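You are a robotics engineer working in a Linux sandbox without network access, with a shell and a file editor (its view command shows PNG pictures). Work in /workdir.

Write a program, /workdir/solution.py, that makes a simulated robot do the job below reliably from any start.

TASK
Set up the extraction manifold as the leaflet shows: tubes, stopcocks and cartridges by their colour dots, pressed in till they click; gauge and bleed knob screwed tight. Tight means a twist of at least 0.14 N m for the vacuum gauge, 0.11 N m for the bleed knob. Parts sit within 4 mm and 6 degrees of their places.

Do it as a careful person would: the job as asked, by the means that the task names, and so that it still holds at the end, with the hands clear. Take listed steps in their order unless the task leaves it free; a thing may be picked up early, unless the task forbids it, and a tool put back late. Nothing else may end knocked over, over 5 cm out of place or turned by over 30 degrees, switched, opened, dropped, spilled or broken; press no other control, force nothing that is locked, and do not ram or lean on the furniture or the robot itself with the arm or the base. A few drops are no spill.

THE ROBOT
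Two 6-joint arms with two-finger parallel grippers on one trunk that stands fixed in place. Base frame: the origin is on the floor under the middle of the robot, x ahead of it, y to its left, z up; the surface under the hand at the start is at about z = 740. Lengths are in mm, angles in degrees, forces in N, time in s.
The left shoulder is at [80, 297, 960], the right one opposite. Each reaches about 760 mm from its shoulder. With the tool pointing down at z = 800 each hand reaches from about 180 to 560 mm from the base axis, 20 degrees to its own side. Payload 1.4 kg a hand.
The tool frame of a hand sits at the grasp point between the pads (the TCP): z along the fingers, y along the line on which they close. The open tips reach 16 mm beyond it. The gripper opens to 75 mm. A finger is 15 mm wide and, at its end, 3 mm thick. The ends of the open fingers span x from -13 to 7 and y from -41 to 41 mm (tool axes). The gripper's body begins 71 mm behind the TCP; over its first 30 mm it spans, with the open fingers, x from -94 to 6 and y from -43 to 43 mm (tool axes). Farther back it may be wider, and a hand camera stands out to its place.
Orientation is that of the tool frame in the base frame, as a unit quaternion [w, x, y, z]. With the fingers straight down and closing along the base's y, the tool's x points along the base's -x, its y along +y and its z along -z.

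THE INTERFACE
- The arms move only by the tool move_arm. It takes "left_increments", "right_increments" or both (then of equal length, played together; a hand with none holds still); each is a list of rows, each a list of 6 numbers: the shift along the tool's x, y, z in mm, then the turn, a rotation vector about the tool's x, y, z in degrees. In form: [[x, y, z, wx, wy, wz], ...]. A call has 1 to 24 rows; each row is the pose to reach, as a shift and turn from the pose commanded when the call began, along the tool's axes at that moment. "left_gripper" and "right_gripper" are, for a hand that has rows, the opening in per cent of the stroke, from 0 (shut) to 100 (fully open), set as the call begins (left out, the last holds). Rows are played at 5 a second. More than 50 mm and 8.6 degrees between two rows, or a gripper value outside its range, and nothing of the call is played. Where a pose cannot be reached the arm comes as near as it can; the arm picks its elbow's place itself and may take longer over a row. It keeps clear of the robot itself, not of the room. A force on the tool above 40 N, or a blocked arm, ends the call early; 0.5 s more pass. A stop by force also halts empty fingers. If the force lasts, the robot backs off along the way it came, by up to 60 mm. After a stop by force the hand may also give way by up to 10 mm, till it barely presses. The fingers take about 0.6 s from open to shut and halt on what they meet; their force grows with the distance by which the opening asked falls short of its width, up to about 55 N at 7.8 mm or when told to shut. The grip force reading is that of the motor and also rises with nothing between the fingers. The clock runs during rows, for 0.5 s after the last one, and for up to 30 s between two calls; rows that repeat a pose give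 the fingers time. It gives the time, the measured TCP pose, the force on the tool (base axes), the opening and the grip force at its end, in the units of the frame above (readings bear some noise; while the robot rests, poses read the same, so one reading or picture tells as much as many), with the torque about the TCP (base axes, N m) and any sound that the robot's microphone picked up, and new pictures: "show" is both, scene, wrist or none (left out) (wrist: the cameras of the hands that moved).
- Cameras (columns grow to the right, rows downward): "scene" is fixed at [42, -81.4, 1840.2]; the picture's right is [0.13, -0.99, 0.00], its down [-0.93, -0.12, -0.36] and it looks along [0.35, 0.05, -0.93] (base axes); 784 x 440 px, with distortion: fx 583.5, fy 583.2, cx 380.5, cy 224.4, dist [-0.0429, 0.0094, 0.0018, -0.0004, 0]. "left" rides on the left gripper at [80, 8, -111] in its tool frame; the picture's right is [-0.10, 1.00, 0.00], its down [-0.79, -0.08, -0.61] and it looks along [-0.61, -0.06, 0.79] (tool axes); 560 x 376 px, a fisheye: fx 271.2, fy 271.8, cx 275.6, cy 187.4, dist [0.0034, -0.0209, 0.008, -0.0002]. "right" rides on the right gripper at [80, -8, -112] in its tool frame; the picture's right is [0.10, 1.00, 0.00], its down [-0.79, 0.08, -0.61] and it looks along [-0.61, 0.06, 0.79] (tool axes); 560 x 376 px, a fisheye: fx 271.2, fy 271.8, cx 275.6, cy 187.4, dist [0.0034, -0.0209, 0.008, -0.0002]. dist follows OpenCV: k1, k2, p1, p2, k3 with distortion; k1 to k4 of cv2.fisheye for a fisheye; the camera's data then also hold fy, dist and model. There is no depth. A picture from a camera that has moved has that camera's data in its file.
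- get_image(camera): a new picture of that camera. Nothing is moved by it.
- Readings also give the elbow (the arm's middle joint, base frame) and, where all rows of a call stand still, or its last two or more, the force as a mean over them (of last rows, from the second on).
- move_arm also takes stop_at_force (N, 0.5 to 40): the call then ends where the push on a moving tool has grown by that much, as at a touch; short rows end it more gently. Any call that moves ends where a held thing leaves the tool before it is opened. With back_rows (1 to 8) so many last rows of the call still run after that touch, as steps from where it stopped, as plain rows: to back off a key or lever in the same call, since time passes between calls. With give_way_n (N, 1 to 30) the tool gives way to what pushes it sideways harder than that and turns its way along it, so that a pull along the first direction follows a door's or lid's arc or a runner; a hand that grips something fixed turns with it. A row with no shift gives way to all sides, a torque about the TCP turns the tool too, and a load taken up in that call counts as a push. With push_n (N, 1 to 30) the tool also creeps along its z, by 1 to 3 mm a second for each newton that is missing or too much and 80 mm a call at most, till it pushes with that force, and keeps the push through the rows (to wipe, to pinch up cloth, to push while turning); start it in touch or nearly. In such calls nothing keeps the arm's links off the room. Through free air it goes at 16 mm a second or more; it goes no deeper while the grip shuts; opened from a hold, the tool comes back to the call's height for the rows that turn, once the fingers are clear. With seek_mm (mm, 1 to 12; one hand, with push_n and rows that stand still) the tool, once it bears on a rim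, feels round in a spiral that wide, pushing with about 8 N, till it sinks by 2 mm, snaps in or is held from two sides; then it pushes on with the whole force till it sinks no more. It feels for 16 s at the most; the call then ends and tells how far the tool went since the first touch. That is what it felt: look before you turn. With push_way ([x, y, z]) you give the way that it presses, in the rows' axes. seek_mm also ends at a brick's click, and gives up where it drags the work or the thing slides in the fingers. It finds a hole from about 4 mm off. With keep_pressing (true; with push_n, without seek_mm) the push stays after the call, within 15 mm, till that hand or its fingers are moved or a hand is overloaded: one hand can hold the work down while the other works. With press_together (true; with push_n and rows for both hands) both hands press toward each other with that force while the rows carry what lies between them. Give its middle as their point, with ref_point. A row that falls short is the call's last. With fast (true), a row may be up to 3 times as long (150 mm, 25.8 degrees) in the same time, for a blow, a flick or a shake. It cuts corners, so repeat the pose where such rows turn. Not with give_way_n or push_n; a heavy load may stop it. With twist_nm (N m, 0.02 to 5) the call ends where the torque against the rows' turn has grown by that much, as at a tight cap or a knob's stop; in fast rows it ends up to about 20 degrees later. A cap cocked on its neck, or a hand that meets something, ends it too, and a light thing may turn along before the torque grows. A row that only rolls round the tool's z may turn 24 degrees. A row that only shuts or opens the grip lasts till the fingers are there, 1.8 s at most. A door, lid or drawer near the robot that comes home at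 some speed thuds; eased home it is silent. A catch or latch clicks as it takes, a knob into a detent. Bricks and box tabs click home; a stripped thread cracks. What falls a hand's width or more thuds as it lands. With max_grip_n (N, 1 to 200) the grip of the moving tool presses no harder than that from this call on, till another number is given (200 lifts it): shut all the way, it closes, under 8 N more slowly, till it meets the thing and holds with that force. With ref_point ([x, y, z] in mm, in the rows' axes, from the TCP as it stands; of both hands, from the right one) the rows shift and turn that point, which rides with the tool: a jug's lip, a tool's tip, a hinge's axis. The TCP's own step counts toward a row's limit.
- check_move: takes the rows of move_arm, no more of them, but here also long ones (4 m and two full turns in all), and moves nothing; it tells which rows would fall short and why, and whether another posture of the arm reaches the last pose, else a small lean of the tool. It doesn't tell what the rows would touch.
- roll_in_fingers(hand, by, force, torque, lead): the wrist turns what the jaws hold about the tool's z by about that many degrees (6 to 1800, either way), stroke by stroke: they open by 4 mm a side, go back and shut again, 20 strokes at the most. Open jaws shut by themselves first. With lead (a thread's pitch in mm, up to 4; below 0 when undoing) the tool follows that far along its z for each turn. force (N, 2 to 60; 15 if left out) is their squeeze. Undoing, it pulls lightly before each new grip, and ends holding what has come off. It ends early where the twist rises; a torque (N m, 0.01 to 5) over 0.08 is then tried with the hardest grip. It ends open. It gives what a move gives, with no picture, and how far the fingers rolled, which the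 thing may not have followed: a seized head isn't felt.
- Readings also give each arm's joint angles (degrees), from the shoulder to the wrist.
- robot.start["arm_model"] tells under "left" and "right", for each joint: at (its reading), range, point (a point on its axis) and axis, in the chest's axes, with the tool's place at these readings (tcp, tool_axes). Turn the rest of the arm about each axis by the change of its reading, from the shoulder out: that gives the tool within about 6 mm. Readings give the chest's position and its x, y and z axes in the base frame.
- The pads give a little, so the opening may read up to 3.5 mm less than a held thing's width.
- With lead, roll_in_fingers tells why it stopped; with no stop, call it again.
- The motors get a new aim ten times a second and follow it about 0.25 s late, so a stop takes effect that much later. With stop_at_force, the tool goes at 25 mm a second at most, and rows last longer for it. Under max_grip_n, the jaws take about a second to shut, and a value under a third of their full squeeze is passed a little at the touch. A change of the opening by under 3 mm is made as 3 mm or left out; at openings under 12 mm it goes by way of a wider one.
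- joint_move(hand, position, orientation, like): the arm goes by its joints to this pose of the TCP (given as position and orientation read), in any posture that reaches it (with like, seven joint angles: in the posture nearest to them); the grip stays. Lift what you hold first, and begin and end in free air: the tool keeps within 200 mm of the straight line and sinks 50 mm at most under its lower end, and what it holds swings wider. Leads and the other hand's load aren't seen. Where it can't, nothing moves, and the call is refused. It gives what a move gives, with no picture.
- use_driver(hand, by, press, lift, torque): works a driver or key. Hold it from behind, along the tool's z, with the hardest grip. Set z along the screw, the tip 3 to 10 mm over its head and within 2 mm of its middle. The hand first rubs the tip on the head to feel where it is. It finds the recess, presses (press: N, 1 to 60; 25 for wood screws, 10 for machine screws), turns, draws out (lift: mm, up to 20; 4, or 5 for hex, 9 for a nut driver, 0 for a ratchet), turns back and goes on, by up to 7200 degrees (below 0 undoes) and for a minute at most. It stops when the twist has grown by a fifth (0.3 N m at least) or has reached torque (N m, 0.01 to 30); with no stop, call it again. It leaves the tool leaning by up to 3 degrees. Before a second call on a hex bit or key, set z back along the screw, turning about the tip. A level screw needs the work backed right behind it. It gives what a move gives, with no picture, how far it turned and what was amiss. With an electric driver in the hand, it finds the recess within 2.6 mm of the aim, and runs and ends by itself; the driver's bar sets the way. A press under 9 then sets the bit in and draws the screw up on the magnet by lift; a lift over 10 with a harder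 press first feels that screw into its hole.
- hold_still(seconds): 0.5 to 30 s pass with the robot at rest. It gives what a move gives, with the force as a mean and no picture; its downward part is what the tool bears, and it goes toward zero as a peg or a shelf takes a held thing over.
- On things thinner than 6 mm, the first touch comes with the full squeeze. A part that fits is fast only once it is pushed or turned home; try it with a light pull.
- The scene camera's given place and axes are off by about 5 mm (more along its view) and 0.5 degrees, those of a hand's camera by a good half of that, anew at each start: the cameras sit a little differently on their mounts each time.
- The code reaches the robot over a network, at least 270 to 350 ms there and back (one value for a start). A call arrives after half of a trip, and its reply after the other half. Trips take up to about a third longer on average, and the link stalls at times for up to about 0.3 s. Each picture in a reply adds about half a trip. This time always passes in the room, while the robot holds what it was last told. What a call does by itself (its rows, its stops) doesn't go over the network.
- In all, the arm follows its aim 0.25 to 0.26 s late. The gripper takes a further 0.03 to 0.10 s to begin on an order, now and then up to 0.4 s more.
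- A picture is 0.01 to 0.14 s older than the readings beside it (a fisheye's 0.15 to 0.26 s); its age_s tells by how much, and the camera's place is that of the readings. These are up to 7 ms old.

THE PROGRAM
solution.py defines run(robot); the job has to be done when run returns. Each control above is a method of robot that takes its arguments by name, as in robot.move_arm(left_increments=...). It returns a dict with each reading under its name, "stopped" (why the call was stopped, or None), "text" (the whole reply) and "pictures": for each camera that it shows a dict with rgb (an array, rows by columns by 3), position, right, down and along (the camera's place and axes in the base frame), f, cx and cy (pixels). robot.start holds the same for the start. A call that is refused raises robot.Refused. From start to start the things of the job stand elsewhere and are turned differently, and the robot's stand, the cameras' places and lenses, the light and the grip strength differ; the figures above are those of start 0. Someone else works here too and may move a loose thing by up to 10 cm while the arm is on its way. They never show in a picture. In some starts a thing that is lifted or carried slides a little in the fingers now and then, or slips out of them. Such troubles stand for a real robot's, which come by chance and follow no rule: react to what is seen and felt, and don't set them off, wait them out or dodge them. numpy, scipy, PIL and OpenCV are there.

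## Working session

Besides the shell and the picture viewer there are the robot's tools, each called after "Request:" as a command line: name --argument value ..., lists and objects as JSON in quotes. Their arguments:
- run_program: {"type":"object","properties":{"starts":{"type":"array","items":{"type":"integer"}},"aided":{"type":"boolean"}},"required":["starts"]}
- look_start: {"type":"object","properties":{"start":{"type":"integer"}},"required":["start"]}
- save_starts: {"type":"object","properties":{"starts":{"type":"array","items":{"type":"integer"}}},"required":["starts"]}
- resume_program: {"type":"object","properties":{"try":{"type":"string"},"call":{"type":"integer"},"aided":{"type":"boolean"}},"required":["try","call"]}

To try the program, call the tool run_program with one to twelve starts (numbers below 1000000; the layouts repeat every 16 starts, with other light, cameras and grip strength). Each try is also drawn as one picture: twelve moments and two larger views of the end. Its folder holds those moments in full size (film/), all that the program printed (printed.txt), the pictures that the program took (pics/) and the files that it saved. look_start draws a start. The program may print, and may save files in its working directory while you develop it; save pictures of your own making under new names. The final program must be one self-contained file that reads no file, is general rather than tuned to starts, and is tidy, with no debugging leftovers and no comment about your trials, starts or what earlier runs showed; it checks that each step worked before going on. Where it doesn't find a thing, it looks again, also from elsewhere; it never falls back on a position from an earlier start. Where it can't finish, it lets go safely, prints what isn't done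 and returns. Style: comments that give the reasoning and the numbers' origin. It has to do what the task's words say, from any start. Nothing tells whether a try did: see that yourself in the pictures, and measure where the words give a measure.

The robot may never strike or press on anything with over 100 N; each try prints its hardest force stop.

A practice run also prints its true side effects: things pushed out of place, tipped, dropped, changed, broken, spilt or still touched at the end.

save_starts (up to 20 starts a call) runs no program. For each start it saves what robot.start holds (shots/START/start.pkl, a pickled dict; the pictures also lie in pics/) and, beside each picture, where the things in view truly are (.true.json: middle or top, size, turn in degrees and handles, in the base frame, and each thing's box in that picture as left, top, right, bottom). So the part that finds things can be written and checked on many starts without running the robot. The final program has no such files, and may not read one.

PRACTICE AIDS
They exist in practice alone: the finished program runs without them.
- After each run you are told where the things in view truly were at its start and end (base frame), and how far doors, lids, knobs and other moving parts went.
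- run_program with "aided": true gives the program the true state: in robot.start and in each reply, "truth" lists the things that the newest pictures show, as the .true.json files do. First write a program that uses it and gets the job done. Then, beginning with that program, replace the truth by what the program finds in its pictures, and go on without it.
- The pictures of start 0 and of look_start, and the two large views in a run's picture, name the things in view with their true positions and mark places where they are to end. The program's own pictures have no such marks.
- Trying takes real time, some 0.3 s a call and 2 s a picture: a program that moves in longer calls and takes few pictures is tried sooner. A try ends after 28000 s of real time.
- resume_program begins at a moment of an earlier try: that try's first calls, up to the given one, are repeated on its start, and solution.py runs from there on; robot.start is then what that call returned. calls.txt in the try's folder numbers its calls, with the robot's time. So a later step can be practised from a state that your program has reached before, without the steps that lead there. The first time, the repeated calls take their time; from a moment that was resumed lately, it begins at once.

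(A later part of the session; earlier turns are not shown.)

View /workdir/v/m0.png

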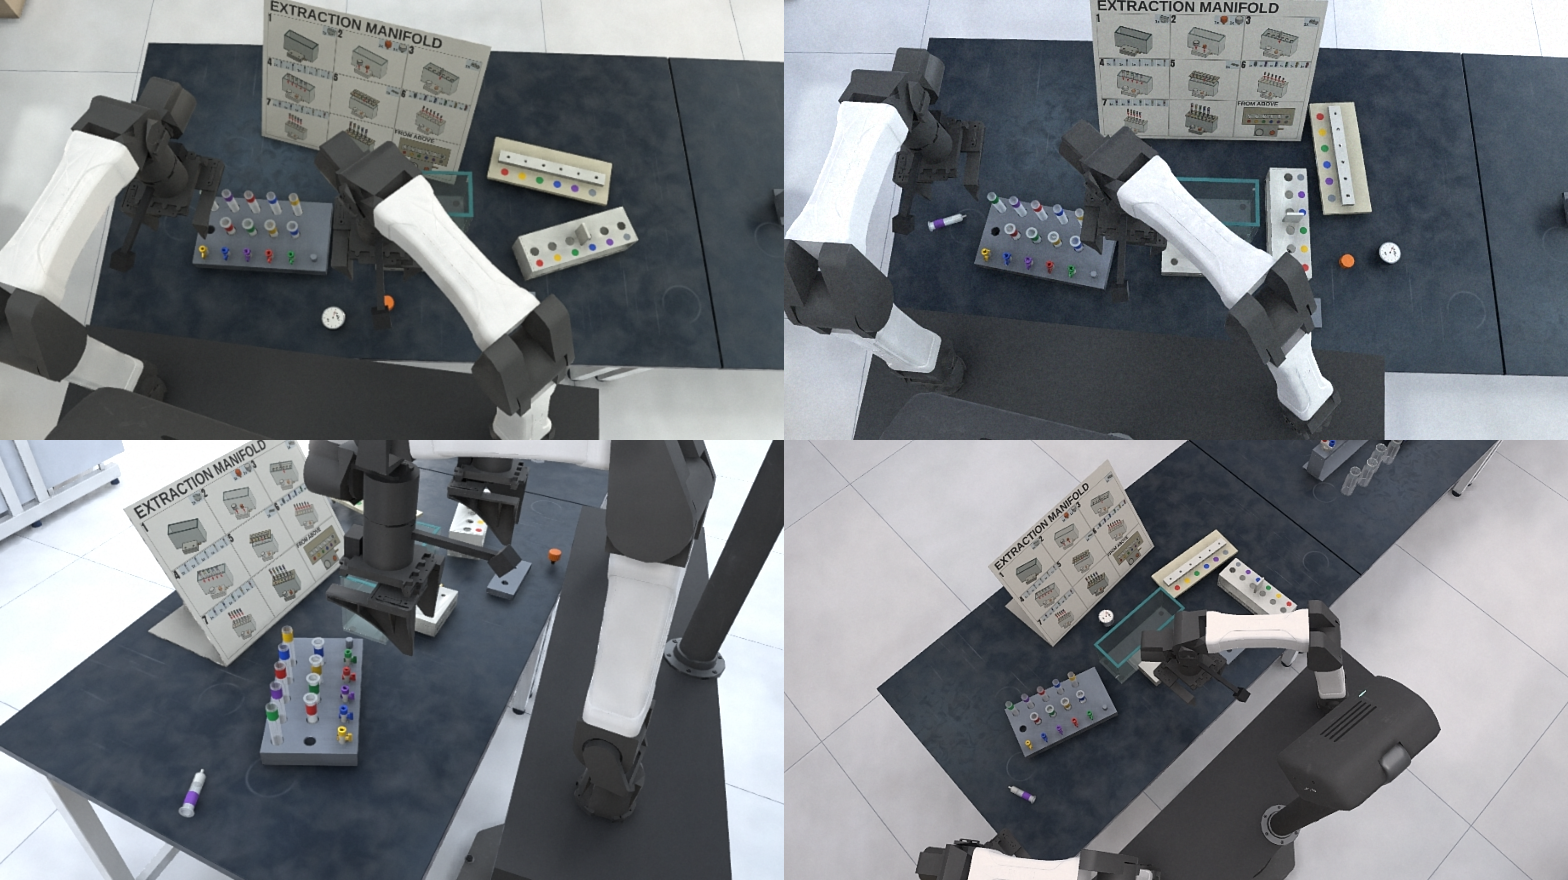

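View /workdir/v/m1.png

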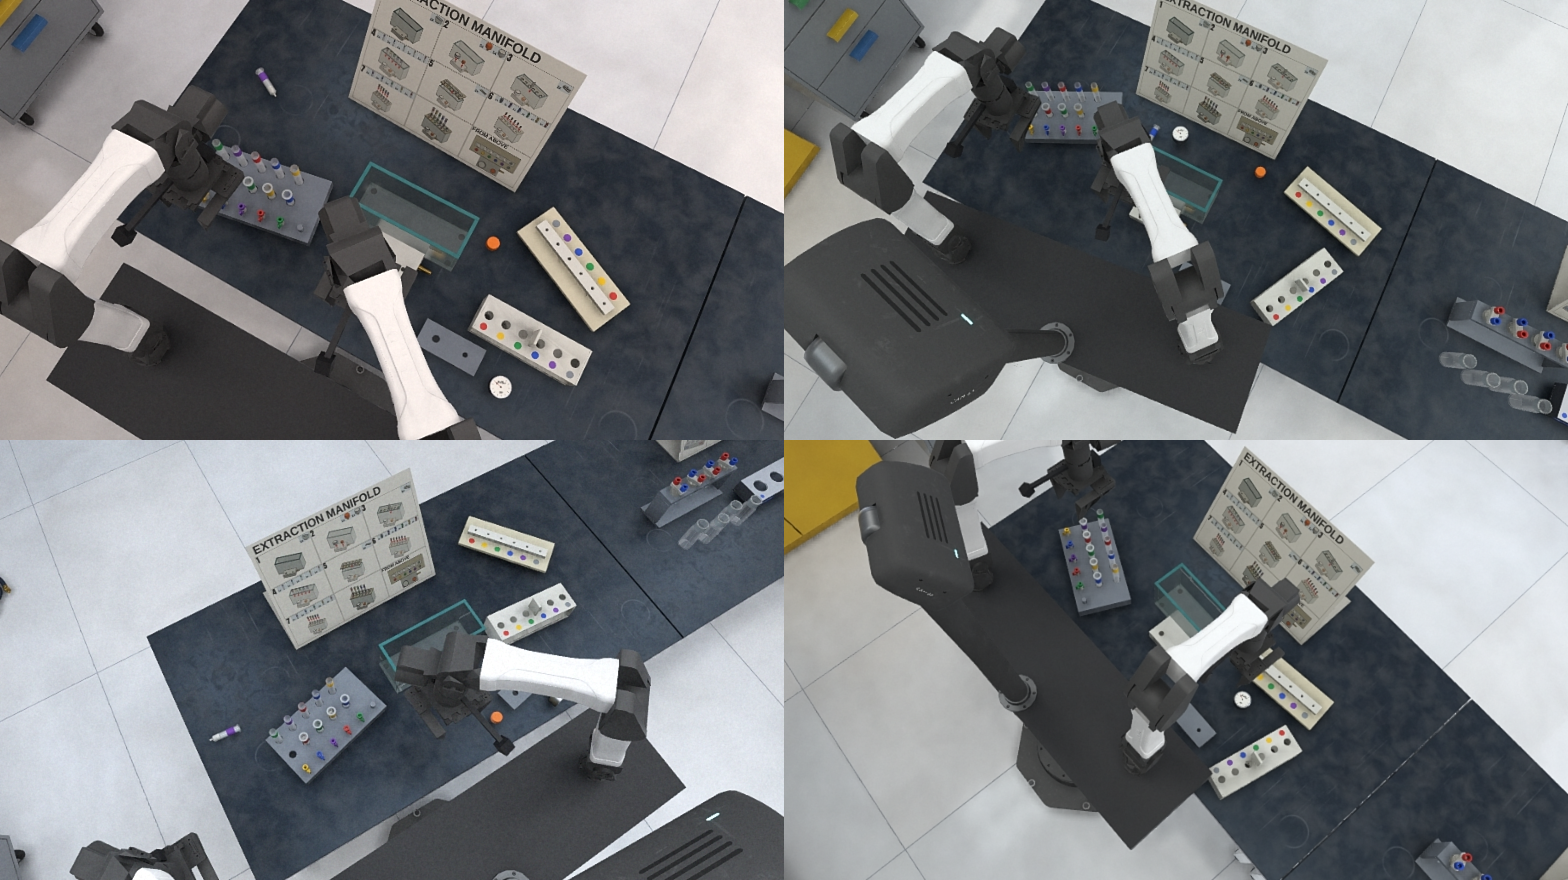

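View /workdir/v/m2.png

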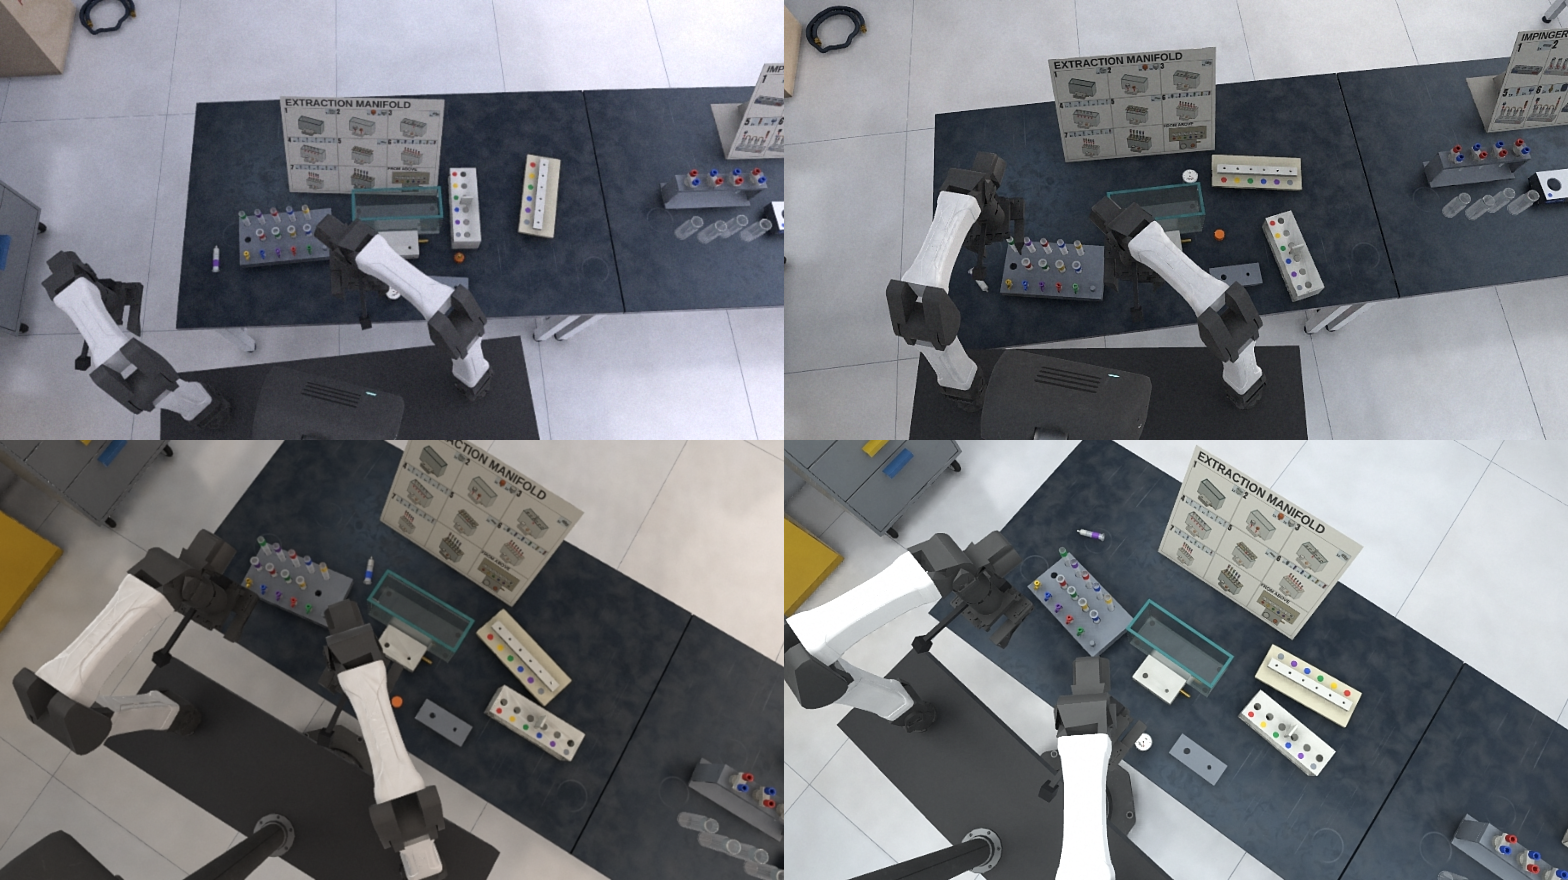

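View /workdir/v/m3.png

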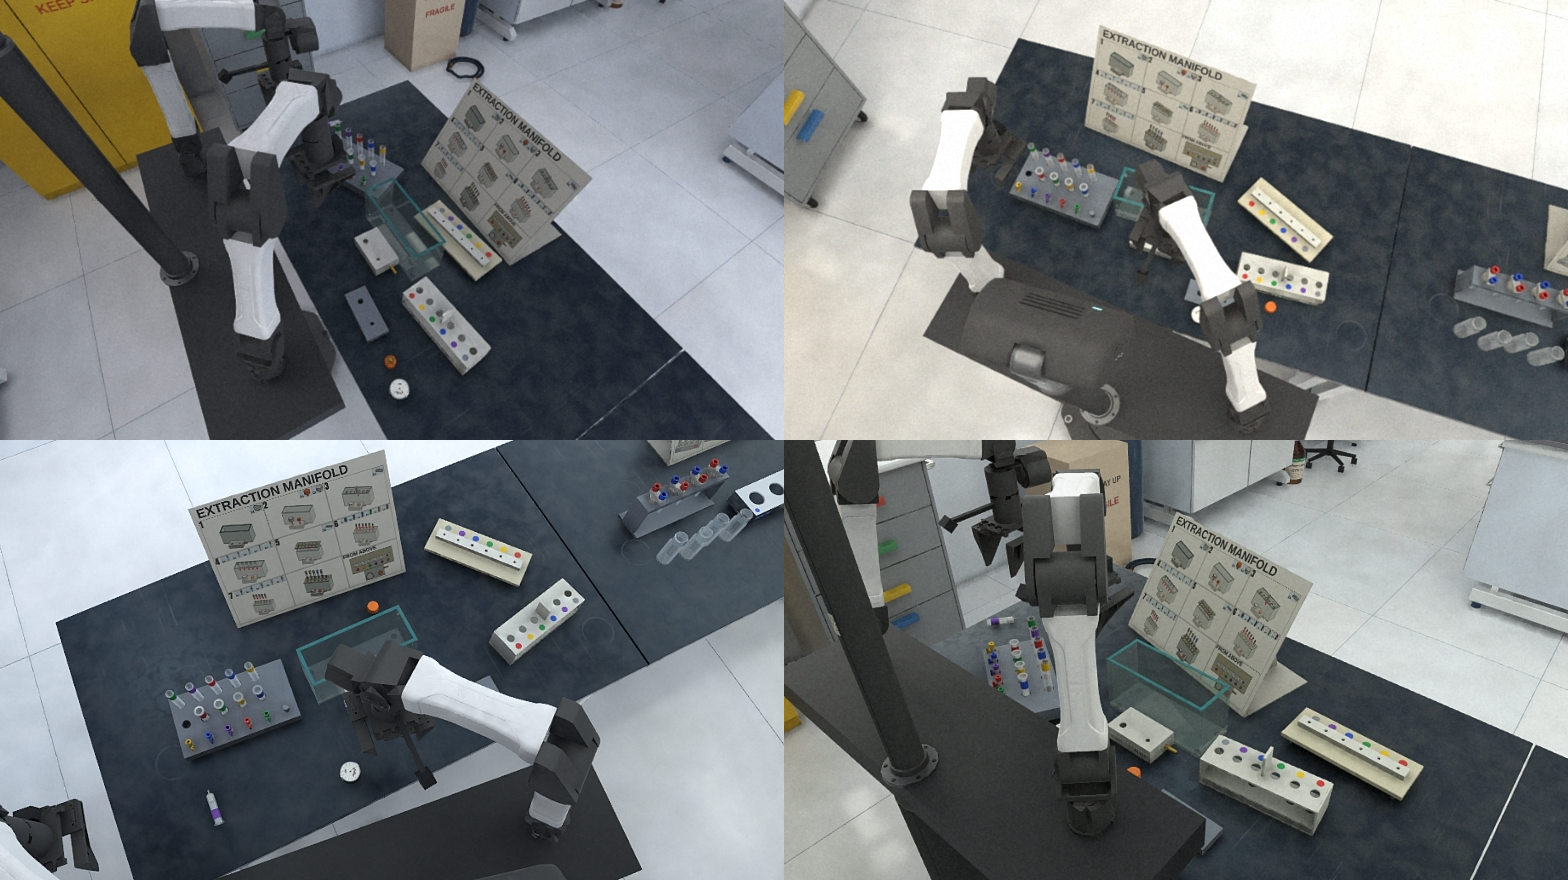

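```bash
cd /workdir; python3 -c "
import cv2, numpy as np
a=cv2.imread('shots/1/pics/000_scene.png')[0:150,300:550]
b=cv2.imread('shots/2/pics/000_scene.png')[0:240,110:360]
cv2.imwrite('v/a.png',cv2.resize(a,None,fx=5,fy=5,interpolation=cv2.INTER_CUBIC))
cv2.imwrite('v/b.png',cv2.resize(b,None,fx=4,fy=4,interpolation=cv2.INTER_CUBIC))
"
python3 - <<'E'
import json,pickle
for i in range(16):
    T={}
    for c in ['scene','left','right']:
        for t in json.load(open(f'shots/{i}/pics/000_{c}.true.json'))['things']:
            T[t['name']]=t
    d=pickle.load(open(f'shots/{i}/start.pkl','rb'))
    print(i,d['left_position'],d['right_position'],d['left_orientation'],d['right_orientation'],d['pictures']['scene']['position'],d['pictures']['scene']['f'],d['pictures']['scene']['rgb'].shape,d['pictures']['left']['f'],d['pictures']['right']['f'],d['chest position'] if 'chest position' in d else '')
    if i in (0,5,12): print(sorted(T))
E
```

```text
0 [303.1, 254.2, 1013.6] [267.4, -55.8, 1016.9] [0.0, 0.001, 1.0, 0.003] [0.0, -0.001, 1.0, 0.002] [  42.   -81.4 1840.2] 583.5 (440, 784, 3) 271.2 271.2 [-0.2, 0.0, 960.0]
['blue collection tube', 'blue extraction cartridge', 'blue stopcock', 'green collection tube', 'green extraction cartridge', 'green stopcock', 'manifold lid', 'manifold rack', 'purple collection tube', 'purple stopcock', 'red collection tube', 'red extraction cartridge', 'red stopcock', 'yellow collection tube', 'yellow extraction cartridge', 'yellow stopcock']
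1 [334.6, 300.0, 992.6] [272.6, 10.0, 992.8] [0.0, 0.001, 1.0, -0.001] [-0.001, -0.001, 1.0, 0.002] [  56.7  -68.4 1860. ] 583.5 (440, 784, 3) 271.2 271.2 [-0.0, 0.2, 959.9]
2 [318.7, 233.2, 992.4] [266.3, -59.1, 992.5] [0.0, 0.001, 1.0, 0.001] [-0.001, -0.002, 1.0, 0.001] [ 170.1  767.6 1444.3] 583.5 (440, 784, 3) 271.2 271.2 [-0.2, -0.0, 959.8]
3 [230.4, 492.5, 991.1] [266.7, -62.6, 992.4] [-0.001, -0.001, 1.0, 0.004] [0.002, -0.001, 1.0, 0.0] [  33.3  270.8 2208.1] 583.5 (440, 784, 3) 271.2 271.2 [-0.0, -0.2, 959.9]
4 [285.3, 317.1, 992.4] [272.9, -7.3, 992.7] [-0.001, 0.001, 1.0, 0.002] [-0.001, -0.001, 1.0, 0.002] [ 189.2  -95.4 1906.9] 583.5 (440, 784, 3) 271.2 271.2 [0.1, 0.1, 960.0]
5 [307.0, 247.5, 992.5] [268.6, -47.3, 992.6] [0.001, 0.001, 1.0, -0.003] [-0.001, -0.001, 1.0, 0.002] [  55.9 -224.5 1923.6] 468.8 (440, 784, 3) 271.2 271.2 [-0.1, 0.1, 960.2]
['blue collection tube', 'blue extraction cartridge', 'blue stopcock', 'green collection tube', 'green extraction cartridge', 'green stopcock', 'manifold lid', 'manifold rack', 'purple collection tube', 'purple stopcock', 'red collection tube', 'red extraction cartridge', 'red stopcock', 'yellow collection tube', 'yellow extraction cartridge', 'yellow stopcock']
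6 [242.1, 482.6, 991.6] [264.9, -68.1, 992.7] [0.0, -0.001, 1.0, 0.004] [0.001, -0.001, 1.0, 0.001] [ 129.7  173.7 1942.7] 514.8 (440, 784, 3) 271.2 271.2 [0.1, -0.1, 960.0]
7 [320.0, 232.3, 992.3] [309.2, -300.8, 992.4] [0.001, 0.001, 1.0, 0.001] [0.004, -0.001, 1.0, -0.002] [ -36.  -487.6 2121.3] 570.6 (440, 784, 3) 271.2 271.2 [0.1, -0.2, 960.0]
8 [240.7, 484.5, 992.4] [267.6, -58.8, 992.4] [0.0, -0.001, 1.0, 0.005] [0.002, -0.002, 1.0, 0.001] [ -58.5  -85.3 2274.6] 583.5 (440, 784, 3) 271.2 271.2 [0.1, -0.1, 959.9]
9 [351.1, 229.9, 992.4] [266.5, -59.7, 992.8] [0.0, 0.001, 1.0, -0.004] [0.0, -0.002, 1.0, 0.003] [ -58.8 -104.1 2205.3] 583.5 (440, 784, 3) 271.2 271.2 [-0.0, 0.0, 960.1]
10 [265.1, 291.3, 992.5] [273.9, -5.1, 992.8] [-0.004, 0.001, 1.0, -0.002] [0.002, -0.001, 1.0, 0.002] [ 223.4 -108.8 1868.2] 454.5 (440, 784, 3) 271.2 271.2 [0.0, -0.0, 960.0]
11 [298.5, 257.5, 992.4] [267.5, -54.1, 992.7] [-0.001, 0.001, 1.0, -0.003] [-0.001, -0.002, 1.0, 0.002] [ 311.6 -184.2 1860.2] 462.3 (440, 784, 3) 271.2 271.2 [-0.2, 0.1, 960.2]
12 [301.5, 254.2, 992.4] [271.6, -29.6, 992.6] [0.0, 0.001, 1.0, -0.003] [0.0, -0.001, 1.0, 0.003] [ 153.8 -584.8 1647.4] 392.8 (440, 784, 3) 271.2 271.2 [-0.0, 0.0, 960.0]
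['blue collection tube', 'blue extraction cartridge', 'blue stopcock', 'green collection tube', 'green extraction cartridge', 'green stopcock', 'manifold lid', 'manifold rack', 'purple collection tube', 'purple extraction cartridge', 'purple stopcock', 'red collection tube', 'red extraction cartridge', 'yellow collection tube', 'yellow extraction cartridge', 'yellow stopcock']
13 [291.4, 428.2, 992.7] [273.2, 4.7, 992.5] [-0.002, -0.002, 1.0, 0.002] [-0.002, -0.001, 1.0, 0.003] [ -66.7 -166.3 2177.9] 583.5 (440, 784, 3) 271.2 271.2 [0.1, -0.2, 959.8]
14 [229.1, 494.2, 991.8] [261.3, -79.2, 992.3] [-0.001, 0.0, 1.0, 0.005] [0.0, 0.0, 1.0, 0.002] [  60.7   27.1 1936.5] 569.8 (440, 784, 3) 271.2 271.2 [-0.0, -0.1, 959.9]
15 [334.3, 209.6, 992.4] [258.5, -87.7, 992.5] [0.0, 0.002, 1.0, -0.002] [-0.001, -0.002, 1.0, 0.002] [-296.4 -716.1 1553.1] 583.5 (440, 784, 3) 271.2 271.2 [0.1, -0.1, 960.0]
```

View /workdir/v/a.png

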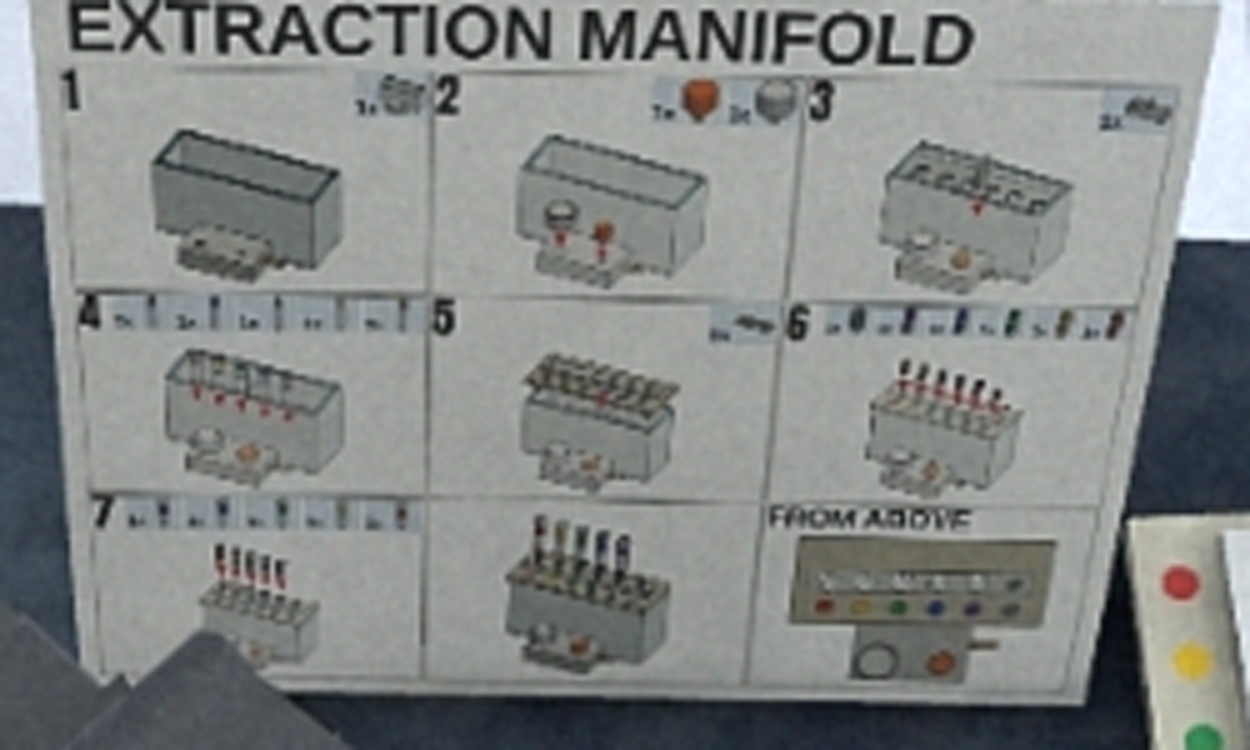

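View /workdir/v/b.png

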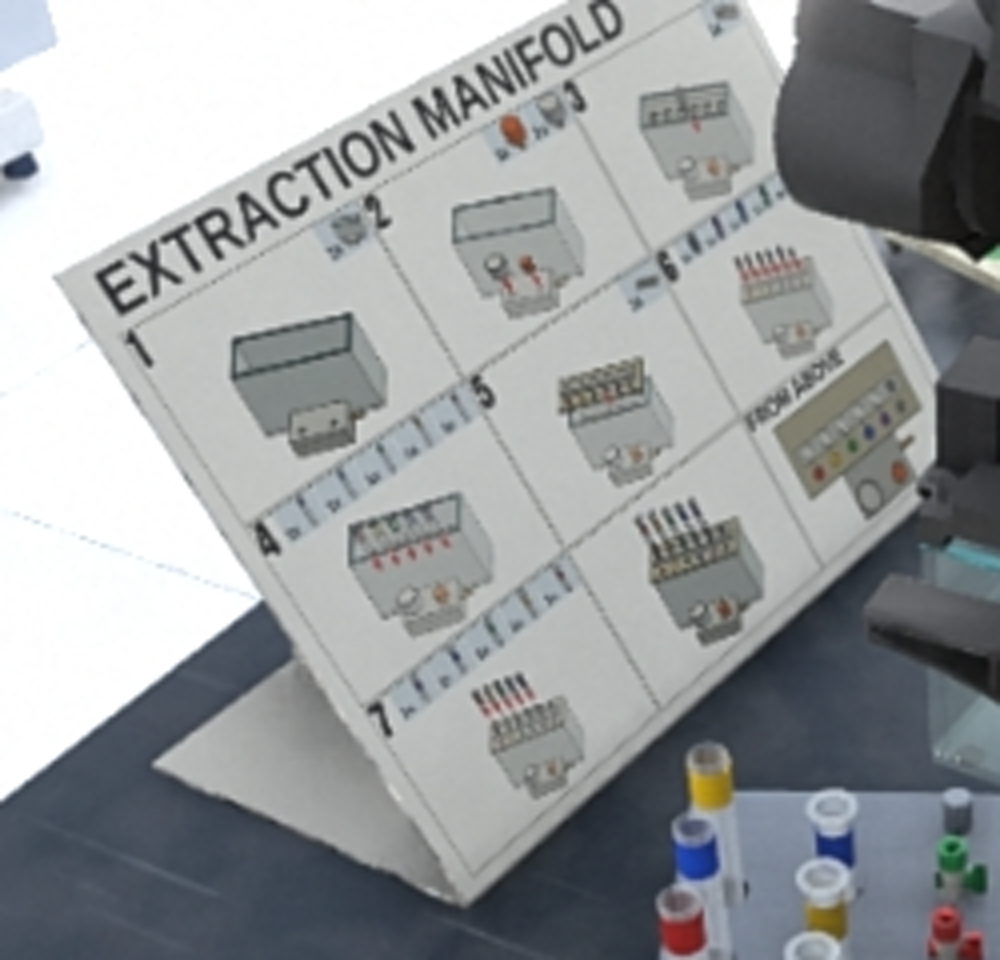

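```bash
cd /workdir; python3 - <<'E'
import pickle, numpy as np
from scipy.spatial.transform import Rotation as Ro
np.set_printoptions(precision=3,suppress=True,linewidth=150)
for i in [0,1,2,3,7]:
  d=pickle.load(open(f'shots/{i}/start.pkl','rb'))
  for h in ['left','right']:
    m=d['arm_model'][h]
    q=np.array(m['at']); P=np.array(m['point']); A=np.array(m['axis'])
    zero=np.array([0,0,0,90,0,90,0.])
    # move to a reference configuration
    T=np.eye(4); out=[]
    for j in range(7):
        if j==2: continue
        p=T[:3,:3]@P[j]+T[:3,3]; a=T[:3,:3]@A[j]
        out.append((p,a))
        R=Ro.from_rotvec(A[j]/np.linalg.norm(A[j])*np.radians(zero[j]-q[j])).as_matrix()
        M=np.eye(4);M[:3,:3]=R;M[:3,3]=P[j]-R@P[j]
        T=T@M
    print(i,h,' '.join(str(p) for p,a in out),T[:3,:3]@np.array(m['tcp'])+T[:3,3])
    if i==0: print([a for p,a in out], T[:3,:3]@np.array(m['tool_axes']).T)
    R=Ro.from_quat(np.roll(d[h+'_orientation'],-1)).as_matrix()
    R=np.array(m['tool_axes']).T
    pc=d['pictures'][h]
    print('     cam',R.T@(pc['position']-np.array(d[h+'_position'])),R.T@pc['right'],R.T@pc['down'],R.T@pc['along'],pc['f'],pc['cx'],pc['cy'],pc['dist'])
E
```

```text
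0 left [ 60.  300.  -40.9] [ 79.958 300.012   0.   ] [ 79.989 300.005 263.995] [324.988 299.992 324.051] [398.967 300.05  363.595] [434.288 299.994 324.076] [565.274 299.967 280.128]
[array([ 0.,  0., -1.]), array([-0.,  1.,  0.]), array([-0.,  1., -0.]), array([-0.,  1., -0.]), array([-0., -0.,  1.]), array([-1.,  0., -0.])] [[ 0.  0.  1.]
 [-0.  1. -0.]
 [-1. -0.  0.]]
     cam [  79.762    8.338 -111.496] [-0.098  0.995 -0.002] [-0.786 -0.079 -0.613] [-0.61  -0.059  0.79 ] 271.2 275.6 187.4 [ 0.003 -0.021  0.008 -0.   ]
0 right [  60.  -300.   -40.9] [  79.942 -299.977    0.   ] [  80.011 -299.923  263.999] [ 325.038 -300.003  324.057] [ 399.069 -300.03   363.486] [ 434.338 -300.018  324.047] [ 565.414 -299.984  280.074]
[array([0., 0., 1.]), array([-0.,  1.,  0.]), array([-0.,  1., -0.]), array([-0.,  1., -0.]), array([ 0.,  0., -1.]), array([ 1., -0.,  0.])] [[ 0.  0.  1.]
 [ 0.  1. -0.]
 [-1.  0.  0.]]
     cam [  80.048   -7.178 -111.981] [ 0.096  0.995 -0.002] [-0.787  0.075 -0.613] [-0.61   0.061  0.79 ] 271.2 275.6 187.4 [ 0.003 -0.021  0.008 -0.   ]
1 left [ 60.  300.  -40.9] [ 80.    299.983   0.   ] [ 80.011 299.945 264.009] [325.001 299.926 324.011] [399.021 299.989 363.472] [434.301 300.004 323.953] [565.278 299.912 279.985]
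     cam [  80.076    8.338 -111.254] [-0.097  0.995 -0.001] [-0.787 -0.078 -0.611] [-0.609 -0.059  0.791] 271.2 275.6 187.4 [ 0.003 -0.021  0.008 -0.   ]
1 right [  60.  -300.   -40.9] [  80.025 -300.018   -0.   ] [  80.046 -300.003  263.986] [ 325.089 -299.958  323.95 ] [ 399.051 -300.019  363.385] [ 434.39  -299.973  323.933] [ 565.38  -300.05   279.899]
     cam [  80.355   -7.177 -111.861] [ 0.098  0.995 -0.001] [-0.787  0.077 -0.612] [-0.609  0.061  0.791] 271.2 275.6 187.4 [ 0.003 -0.021  0.008 -0.   ]
2 left [ 60.  300.  -40.9] [ 79.99  299.925   0.   ] [ 80.029 299.991 263.977] [325.014 300.027 323.985] [398.921 299.986 363.518] [434.314 299.963 323.966] [565.289 300.025 279.989]
     cam [  80.043    8.411 -111.341] [-0.098  0.995  0.   ] [-0.788 -0.077 -0.611] [-0.608 -0.06   0.791] 271.2 275.6 187.4 [ 0.003 -0.021  0.008 -0.   ]
2 right [  60.  -300.   -40.9] [  80.014 -299.941    0.   ] [  80.012 -300.006  263.945] [ 324.995 -299.99   323.916] [ 398.995 -299.953  363.451] [ 434.295 -300.04   323.986] [ 565.302 -300.028  279.903]
     cam [  80.205   -7.58  -111.92 ] [0.097 0.995 0.   ] [-0.788  0.077 -0.611] [-0.608  0.059  0.791] 271.2 275.6 187.4 [ 0.003 -0.021  0.008 -0.   ]
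3 left [ 60.  300.  -40.9] [ 79.972 300.018   0.   ] [ 79.996 299.95  264.016] [324.952 299.965 324.   ] [398.932 300.07  363.535] [434.254 300.035 324.052] [565.217 300.036 280.027]
     cam [  79.844    8.07  -111.43 ] [-0.097  0.995  0.   ] [-0.787 -0.077 -0.612] [-0.609 -0.06   0.791] 271.2 275.6 187.4 [ 0.003 -0.021  0.008 -0.   ]
3 right [  60.  -300.   -40.9] [  80.017 -299.971    0.   ] [  79.983 -299.96   263.956] [ 325.005 -300.022  323.98 ] [ 399.008 -300.045  363.47 ] [ 434.305 -299.953  323.977] [ 565.267 -299.972  280.064]
     cam [  80.149   -7.164 -112.161] [0.098 0.995 0.   ] [-0.787  0.078 -0.612] [-0.609  0.06   0.791] 271.2 275.6 187.4 [ 0.003 -0.021  0.008 -0.   ]
7 left [ 60.  300.  -40.9] [ 79.99  299.967   0.   ] [ 79.994 299.969 264.049] [325.033 299.926 323.99 ] [399.068 299.963 363.471] [434.333 299.965 323.97 ] [565.279 299.949 279.906]
     cam [  79.891    8.142 -111.475] [-0.099  0.995  0.001] [-0.787 -0.078 -0.612] [-0.609 -0.061  0.791] 271.2 275.6 187.4 [ 0.003 -0.021  0.008 -0.   ]
7 right [  60.  -300.   -40.9] [  80.    -299.986   -0.   ] [  79.965 -299.973  264.006] [ 325.028 -299.997  323.943] [ 399.034 -299.969  363.476] [ 434.331 -299.991  323.904] [ 565.298 -300.049  279.897]
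     cam [  80.072   -7.249 -112.085] [0.097 0.995 0.001] [-0.787  0.077 -0.612] [-0.609  0.059  0.791] 271.2 275.6 187.4 [ 0.003 -0.021  0.008 -0.   ]
```

```bash
mkdir -p /workdir/dev; cd /workdir/dev; cat > kin.py <<'E'
import numpy as np, cv2
from scipy.spatial.transform import Rotation as Rot
SIDE={'left':-1.0,'right':1.0}
def rx(a): c,s=np.cos(np.radians(a)),np.sin(np.radians(a)); return np.array([[1,0,0],[0,c,-s],[0,s,c]])
def ry(a): c,s=np.cos(np.radians(a)),np.sin(np.radians(a)); return np.array([[c,0,s],[0,1,0],[-s,0,c]])
def rz(a): c,s=np.cos(np.radians(a)),np.sin(np.radians(a)); return np.array([[c,-s,0],[s,c,0],[0,0,1]])
def pose(R=None,p=(0,0,0)):
    T=np.eye(4)
    if R is not None: T[:3,:3]=R
    T[:3,3]=p
    return T
def inv(T): return pose(T[:3,:3].T,-T[:3,:3].T@T[:3,3])
R0=np.array([[0,0,1],[0,1,0],[-1,0,0.]])
LIM=np.array([[-148,173],[-88,118],[2,175],[-88,88],[2,178],[-118,118.]])
def chain(hand,q):
    s=SIDE[hand]
    T1=pose(rz(s*q[0]),(60,-300*s,960))
    T2=T1@pose(ry(q[1]),(20,0,0))
    T3=T2@pose(ry(q[2]-90),(0,0,264))
    T4=T3@pose(ry(q[3]),(245,0,60))
    T5=T4@pose(rz(-s*(q[4]-90)),(74,0,0))
    T6=T5@pose(rx(s*q[5]))
    return T1,T2,T3,T4,T5,T6,T6@pose(R0,(166.3,0,-44))
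def fk(hand,q): return chain(hand,q)[-1]
def ik(hand,T):
    s=SIDE[hand]
    w=T[:3,3]-166.3*T[:3,2]-44*T[:3,0]-np.array([60,-300*s,960])
    az=np.degrees(np.arctan2(w[1],w[0]))
    M=rz(-az)@T[:3,:3]@R0.T
    a=np.degrees(np.arcsin(np.clip(M[1,0],-1,1)))
    ph=np.degrees(np.arctan2(-M[2,0],M[0,0]))
    B=(ry(ph)@rz(a)).T@M
    b=np.degrees(np.arctan2(B[2,1],B[1,1]))
    r=np.hypot(w[0],w[1])-20-74*np.cos(np.radians(ph)); h=w[2]+74*np.sin(np.radians(ph))
    d=np.hypot(r,h); L1,L2=264,np.hypot(245,60)
    if d>L1+L2-0.01 or d<30: return None
    q2=np.degrees(np.arctan2(r,h)-np.arccos((L1*L1+d*d-L2*L2)/(2*L1*d)))
    bend=np.degrees(np.arccos(np.clip((d*d-L1*L1-L2*L2)/(2*L1*L2),-1,1)))
    q3=bend+np.degrees(np.arctan2(60,245))
    return np.array([s*az,q2,q3,ph-q2-q3+90,90-s*a,s*b])
def quat(R): return np.roll(Rot.from_matrix(R).as_quat(),1)
def read_pose(r,hand): return pose(Rot.from_quat(np.roll(r[hand+'_orientation'],-1)).as_matrix(),r[hand+'_position'])
def joints(r,hand): return np.delete(np.array(r[hand+'_joint angles'],float),2)
def tool(p,az=0,tilt=0,roll=0):
    """tool pointing down, leaned forward by tilt toward azimuth az, rolled about own z"""
    return pose(rz(az)@ry(-tilt)@np.diag([-1.,1,-1])@rz(roll),p)
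def cam_pose(pic): return pose(np.column_stack([pic['right'],pic['down'],pic['along']]),pic['position'])
def project(pic,Pc):
    Pc=np.asarray(Pc,float); x,y,z=Pc[...,0],Pc[...,1],Pc[...,2]; k=pic['dist']
    if pic['model']=='fisheye':
        r=np.maximum(np.hypot(x,y),1e-9); t=np.arctan2(r,z); t2=t*t
        s=t*(1+t2*(k[0]+t2*(k[1]+t2*(k[2]+t2*k[3]))))/r
        u,v=x*s,y*s
    else:
        x,y=x/z,y/z; r2=x*x+y*y; s=1+r2*(k[0]+r2*(k[1]+r2*k[4]))
        u=x*s+2*k[2]*x*y+k[3]*(r2+2*x*x); v=y*s+k[2]*(r2+2*y*y)+2*k[3]*x*y
    return np.stack([pic['f']*u+pic['cx'],pic['fy']*v+pic['cy']],-1)
def unproject(pic,uv):
    uv=np.asarray(uv,float); x=(uv[...,0]-pic['cx'])/pic['f']; y=(uv[...,1]-pic['cy'])/pic['fy']; k=pic['dist']
    if pic['model']=='fisheye':
        d=np.maximum(np.hypot(x,y),1e-9); t=d.copy()
        for _ in range(8):
            t2=t*t; t=d/(1+t2*(k[0]+t2*(k[1]+t2*(k[2]+t2*k[3]))))
        s=np.sin(t)/d
        return np.stack([x*s,y*s,np.cos(t)],-1)
    a,b=x,y
    for _ in range(8):
        r2=a*a+b*b; s=1+r2*(k[0]+r2*(k[1]+r2*k[4]))
        a,b=(x-2*k[2]*a*b-k[3]*(r2+2*a*a))/s,(y-k[2]*(r2+2*b*b)-2*k[3]*a*b)/s
    v=np.stack([a,b,np.ones_like(a)],-1)
    return v/np.linalg.norm(v,axis=-1,keepdims=True)
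def xf(T,P): return np.asarray(P,float)@T[:3,:3].T+T[:3,3]
def on_plane(pic,C,uv,z):
    d=unproject(pic,uv)@C[:3,:3].T
    return C[:3,3]+d*((z-C[2,3])/d[...,2])[...,None]
E
python3 - <<'E'
import pickle
from kin import *
np.set_printoptions(precision=1,suppress=True,linewidth=150)
d=pickle.load(open('../shots/1/start.pkl','rb'))
for h in SIDE:
    print(fk(h,joints(d,h))[:3,3],d[h+'_position'],ik(h,read_pose(d,h)),joints(d,h))
    for q in [[10,20,80,40,70,30],[-30,40,60,10,120,-70]]: print(ik(h,fk(h,q)))
p=d['pictures']['scene'];C=cam_pose(p)
print(on_plane(p,C,[[315,140],[520,140],[161,222],[945-784,222],[1347-784,260],[1390-784,252]],745))
print(on_plane(p,C,[[475,180],[475,225]],850))
for i,s in enumerate(range(16)):
    d=pickle.load(open(f'../shots/{s}/start.pkl','rb'))
    print(s,d['pictures']['left']['dist'],d['pictures']['scene']['dist'],d['pictures']['scene']['model'])
E
```

```text
[334.6 299.9 992.6] [334.6, 300.0, 992.6] [-0.  10.2 90.6 79.2 89.9 -0.2] [ 0.  10.1 90.7 79.1 89.9 -0.2]
[10. 20. 80. 40. 70. 30.]
[-30.  40.  60.  10. 120. -70.]
[272.6   9.9 993. ] [272.6, 10.0, 992.8] [50.3 30.5 62.9 86.5 89.8 50.2] [50.3 30.5 62.8 86.6 89.8 50.2]
[10. 20. 80. 40. 70. 30.]
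[-30.  40.  60.  10. 120. -70.]
[[ 561.2  120.   745. ]
 [ 604.7 -307.2  745. ]
 [ 352.5  404.7  745. ]
 [ 352.5  404.7  745. ]
 [ 354.6 -399.5  745. ]
 [ 379.5 -484.9  745. ]]
[[ 463.  -203.6  850. ]
 [ 375.8 -208.2  850. ]]
0 [ 0. -0.  0. -0.] [-0.  0.  0. -0.  0.] radial
1 [ 0. -0.  0. -0.] [-0.  0.  0. -0.  0.] radial
2 [ 0. -0.  0. -0.] [-0.  0.  0. -0.  0.] radial
3 [ 0. -0.  0. -0.] [-0.  0.  0. -0.  0.] radial
4 [ 0. -0.  0. -0.] [-0.  0.  0. -0.  0.] radial
5 [ 0. -0.  0. -0.] [-0.  0.  0. -0.  0.] radial
6 [ 0. -0.  0. -0.] [-0.  0.  0. -0.  0.] radial
7 [ 0. -0.  0. -0.] [-0.  0.  0. -0.  0.] radial
8 [ 0. -0.  0. -0.] [-0.  0.  0. -0.  0.] radial
9 [ 0. -0.  0. -0.] [-0.  0.  0. -0.  0.] radial
10 [ 0. -0.  0. -0.] [-0.  0.  0. -0.  0.] radial
11 [ 0. -0.  0. -0.] [-0.  0.  0. -0.  0.] radial
12 [ 0. -0.  0. -0.] [-0.  0.  0. -0.  0.] radial
13 [ 0. -0.  0. -0.] [-0.  0.  0. -0.  0.] radial
14 [ 0. -0.  0. -0.] [-0.  0.  0. -0.  0.] radial
15 [ 0. -0.  0. -0.] [-0.  0.  0. -0.  0.] radial
```

```bash
cd /workdir; python3 -c "
import cv2, numpy as np
ims=[cv2.imread(f'shots/{i}/pics/000_{c}.png') for i in (1,11) for c in ('left','right')]
cv2.imwrite(f'v/a.png',cv2.resize(np.vstack([np.hstack(ims[:2]),np.hstack(ims[2:])]),None,fx=1.5,fy=1.5,interpolation=cv2.INTER_CUBIC))
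"
```

```text
(no output)
```

View /workdir/v/a.png

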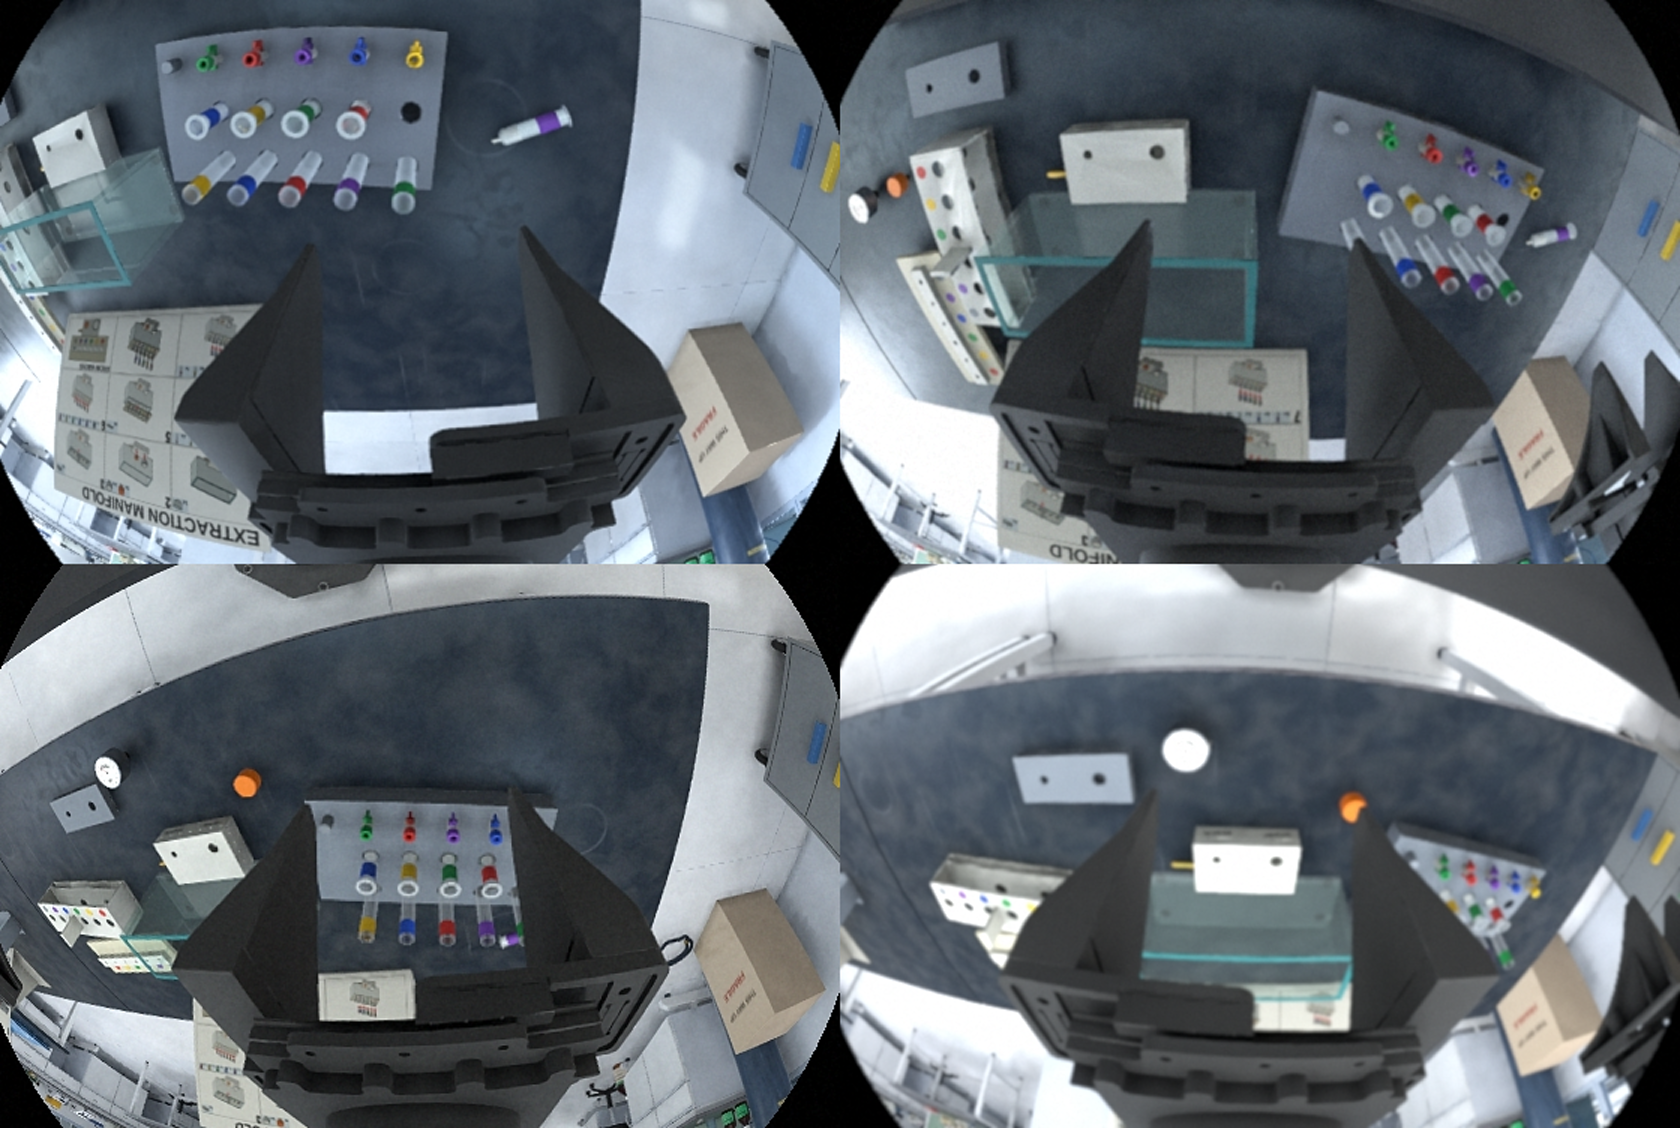

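```bash
cd /workdir/dev; cat > logrobot.py <<'E'
import pickle, time
class Log:
    """development only: records every call and reply"""
    def __init__(s,r):
        s.r=r; s.start=r.start; s.Refused=r.Refused; s.f=open('log.pkl','wb'); s.n=0; s.put('start',{},r.start)
    def put(s,name,kw,out):
        o=out
        if isinstance(out,dict):
            o=dict(out)
            if 'pictures' in o:
                o['pictures']={c:{k:(cv2.imencode('.png',v)[1].tobytes() if k=='rgb' else v) for k,v in p.items()} for c,p in o['pictures'].items()}
        pickle.dump((s.n,name,kw,o),s.f); s.f.flush(); s.n+=1
    def note(s,tag,data):
        pickle.dump((s.n-1,'note',tag,data),s.f); s.f.flush()
    def __getattr__(s,name):
        def call(**kw):
            try: out=getattr(s.r,name)(**kw)
            except s.r.Refused as e:
                s.put(name,kw,{'refused':str(e)}); raise
            s.put(name,kw,out); return out
        return call
E
cat > ex1.py <<'E'
def run(robot):
    robot=Log(robot)
    np.set_printoptions(precision=1,suppress=True,linewidth=200)
    def go(h,T,pic=True):
        q=ik(h,T)
        print('goal',h,T[:3,3],q)
        try:
            r=robot.joint_move(hand=h,position=T[:3,3].tolist(),orientation=quat(T[:3,:3]).tolist())
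        except robot.Refused as e:
            print('refused',e); return
        E=inv(T)@read_pose(r,h)
        print('  ',r['time'],r['stopped'],np.array(r[h+'_position'])-T[:3,3],Rot.from_matrix(E[:3,:3]).as_rotvec(degrees=True),joints(r,h)-q,r[h+'_wrist_force'])
        if pic:
            r=robot.get_image(camera=h)
        return r
    r=go('right',tool([250,-480,1050],-40,0),False); print(r['text'])
    go('left',tool([250,480,1050],40,0),False)
    r=robot.get_image(camera='scene'); print(r['text'], r.keys())
    for p,az,t in [([420,-450,900],-20,0),([520,-380,900],-10,0),([560,-380,870],-10,10),([440,-280,920],0,0),([500,-280,900],0,0),
                   ([550,-240,900],0,20),([550,-240,850],0,20),([540,-100,900],0,20),([540,-100,870],0,25),([580,-240,930],0,30),([570,-100,930],0,30),
                   ([580,-100,1010],0,35),([590,-240,1010],0,35),([540,30,930],10,30),([480,-90,950],0,0),([420,-90,950],0,0),([380,-90,900],0,0),([330,-90,830],0,0),([330,-90,830],40,0),([300,-90,900],0,25),
                   ([300,-280,830],0,0),([360,-440,830],-20,0),([320,-440,800],-20,25)]:
        go('right',tool(p,az,t))
    go('right',tool([250,-480,1050],-40,0),False)
    for p,az,t in [([420,200,950],0,0),([380,200,900],0,0),([340,200,870],0,0),([330,200,890],-40,0),([330,200,890],40,0),([280,200,860],0,30),([260,200,830],0,40),([380,400,850],0,0),([350,400,800],0,0),([400,-20,950],-40,30),([400,-80,930],-45,45),([540,30,900],-10,30)]:
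        go('left',tool(p,az,t))
    go('left',tool([250,480,1050],40,0),False)
E
cat kin.py logrobot.py ex1.py > ../solution.py
```

```text
(no output)
```

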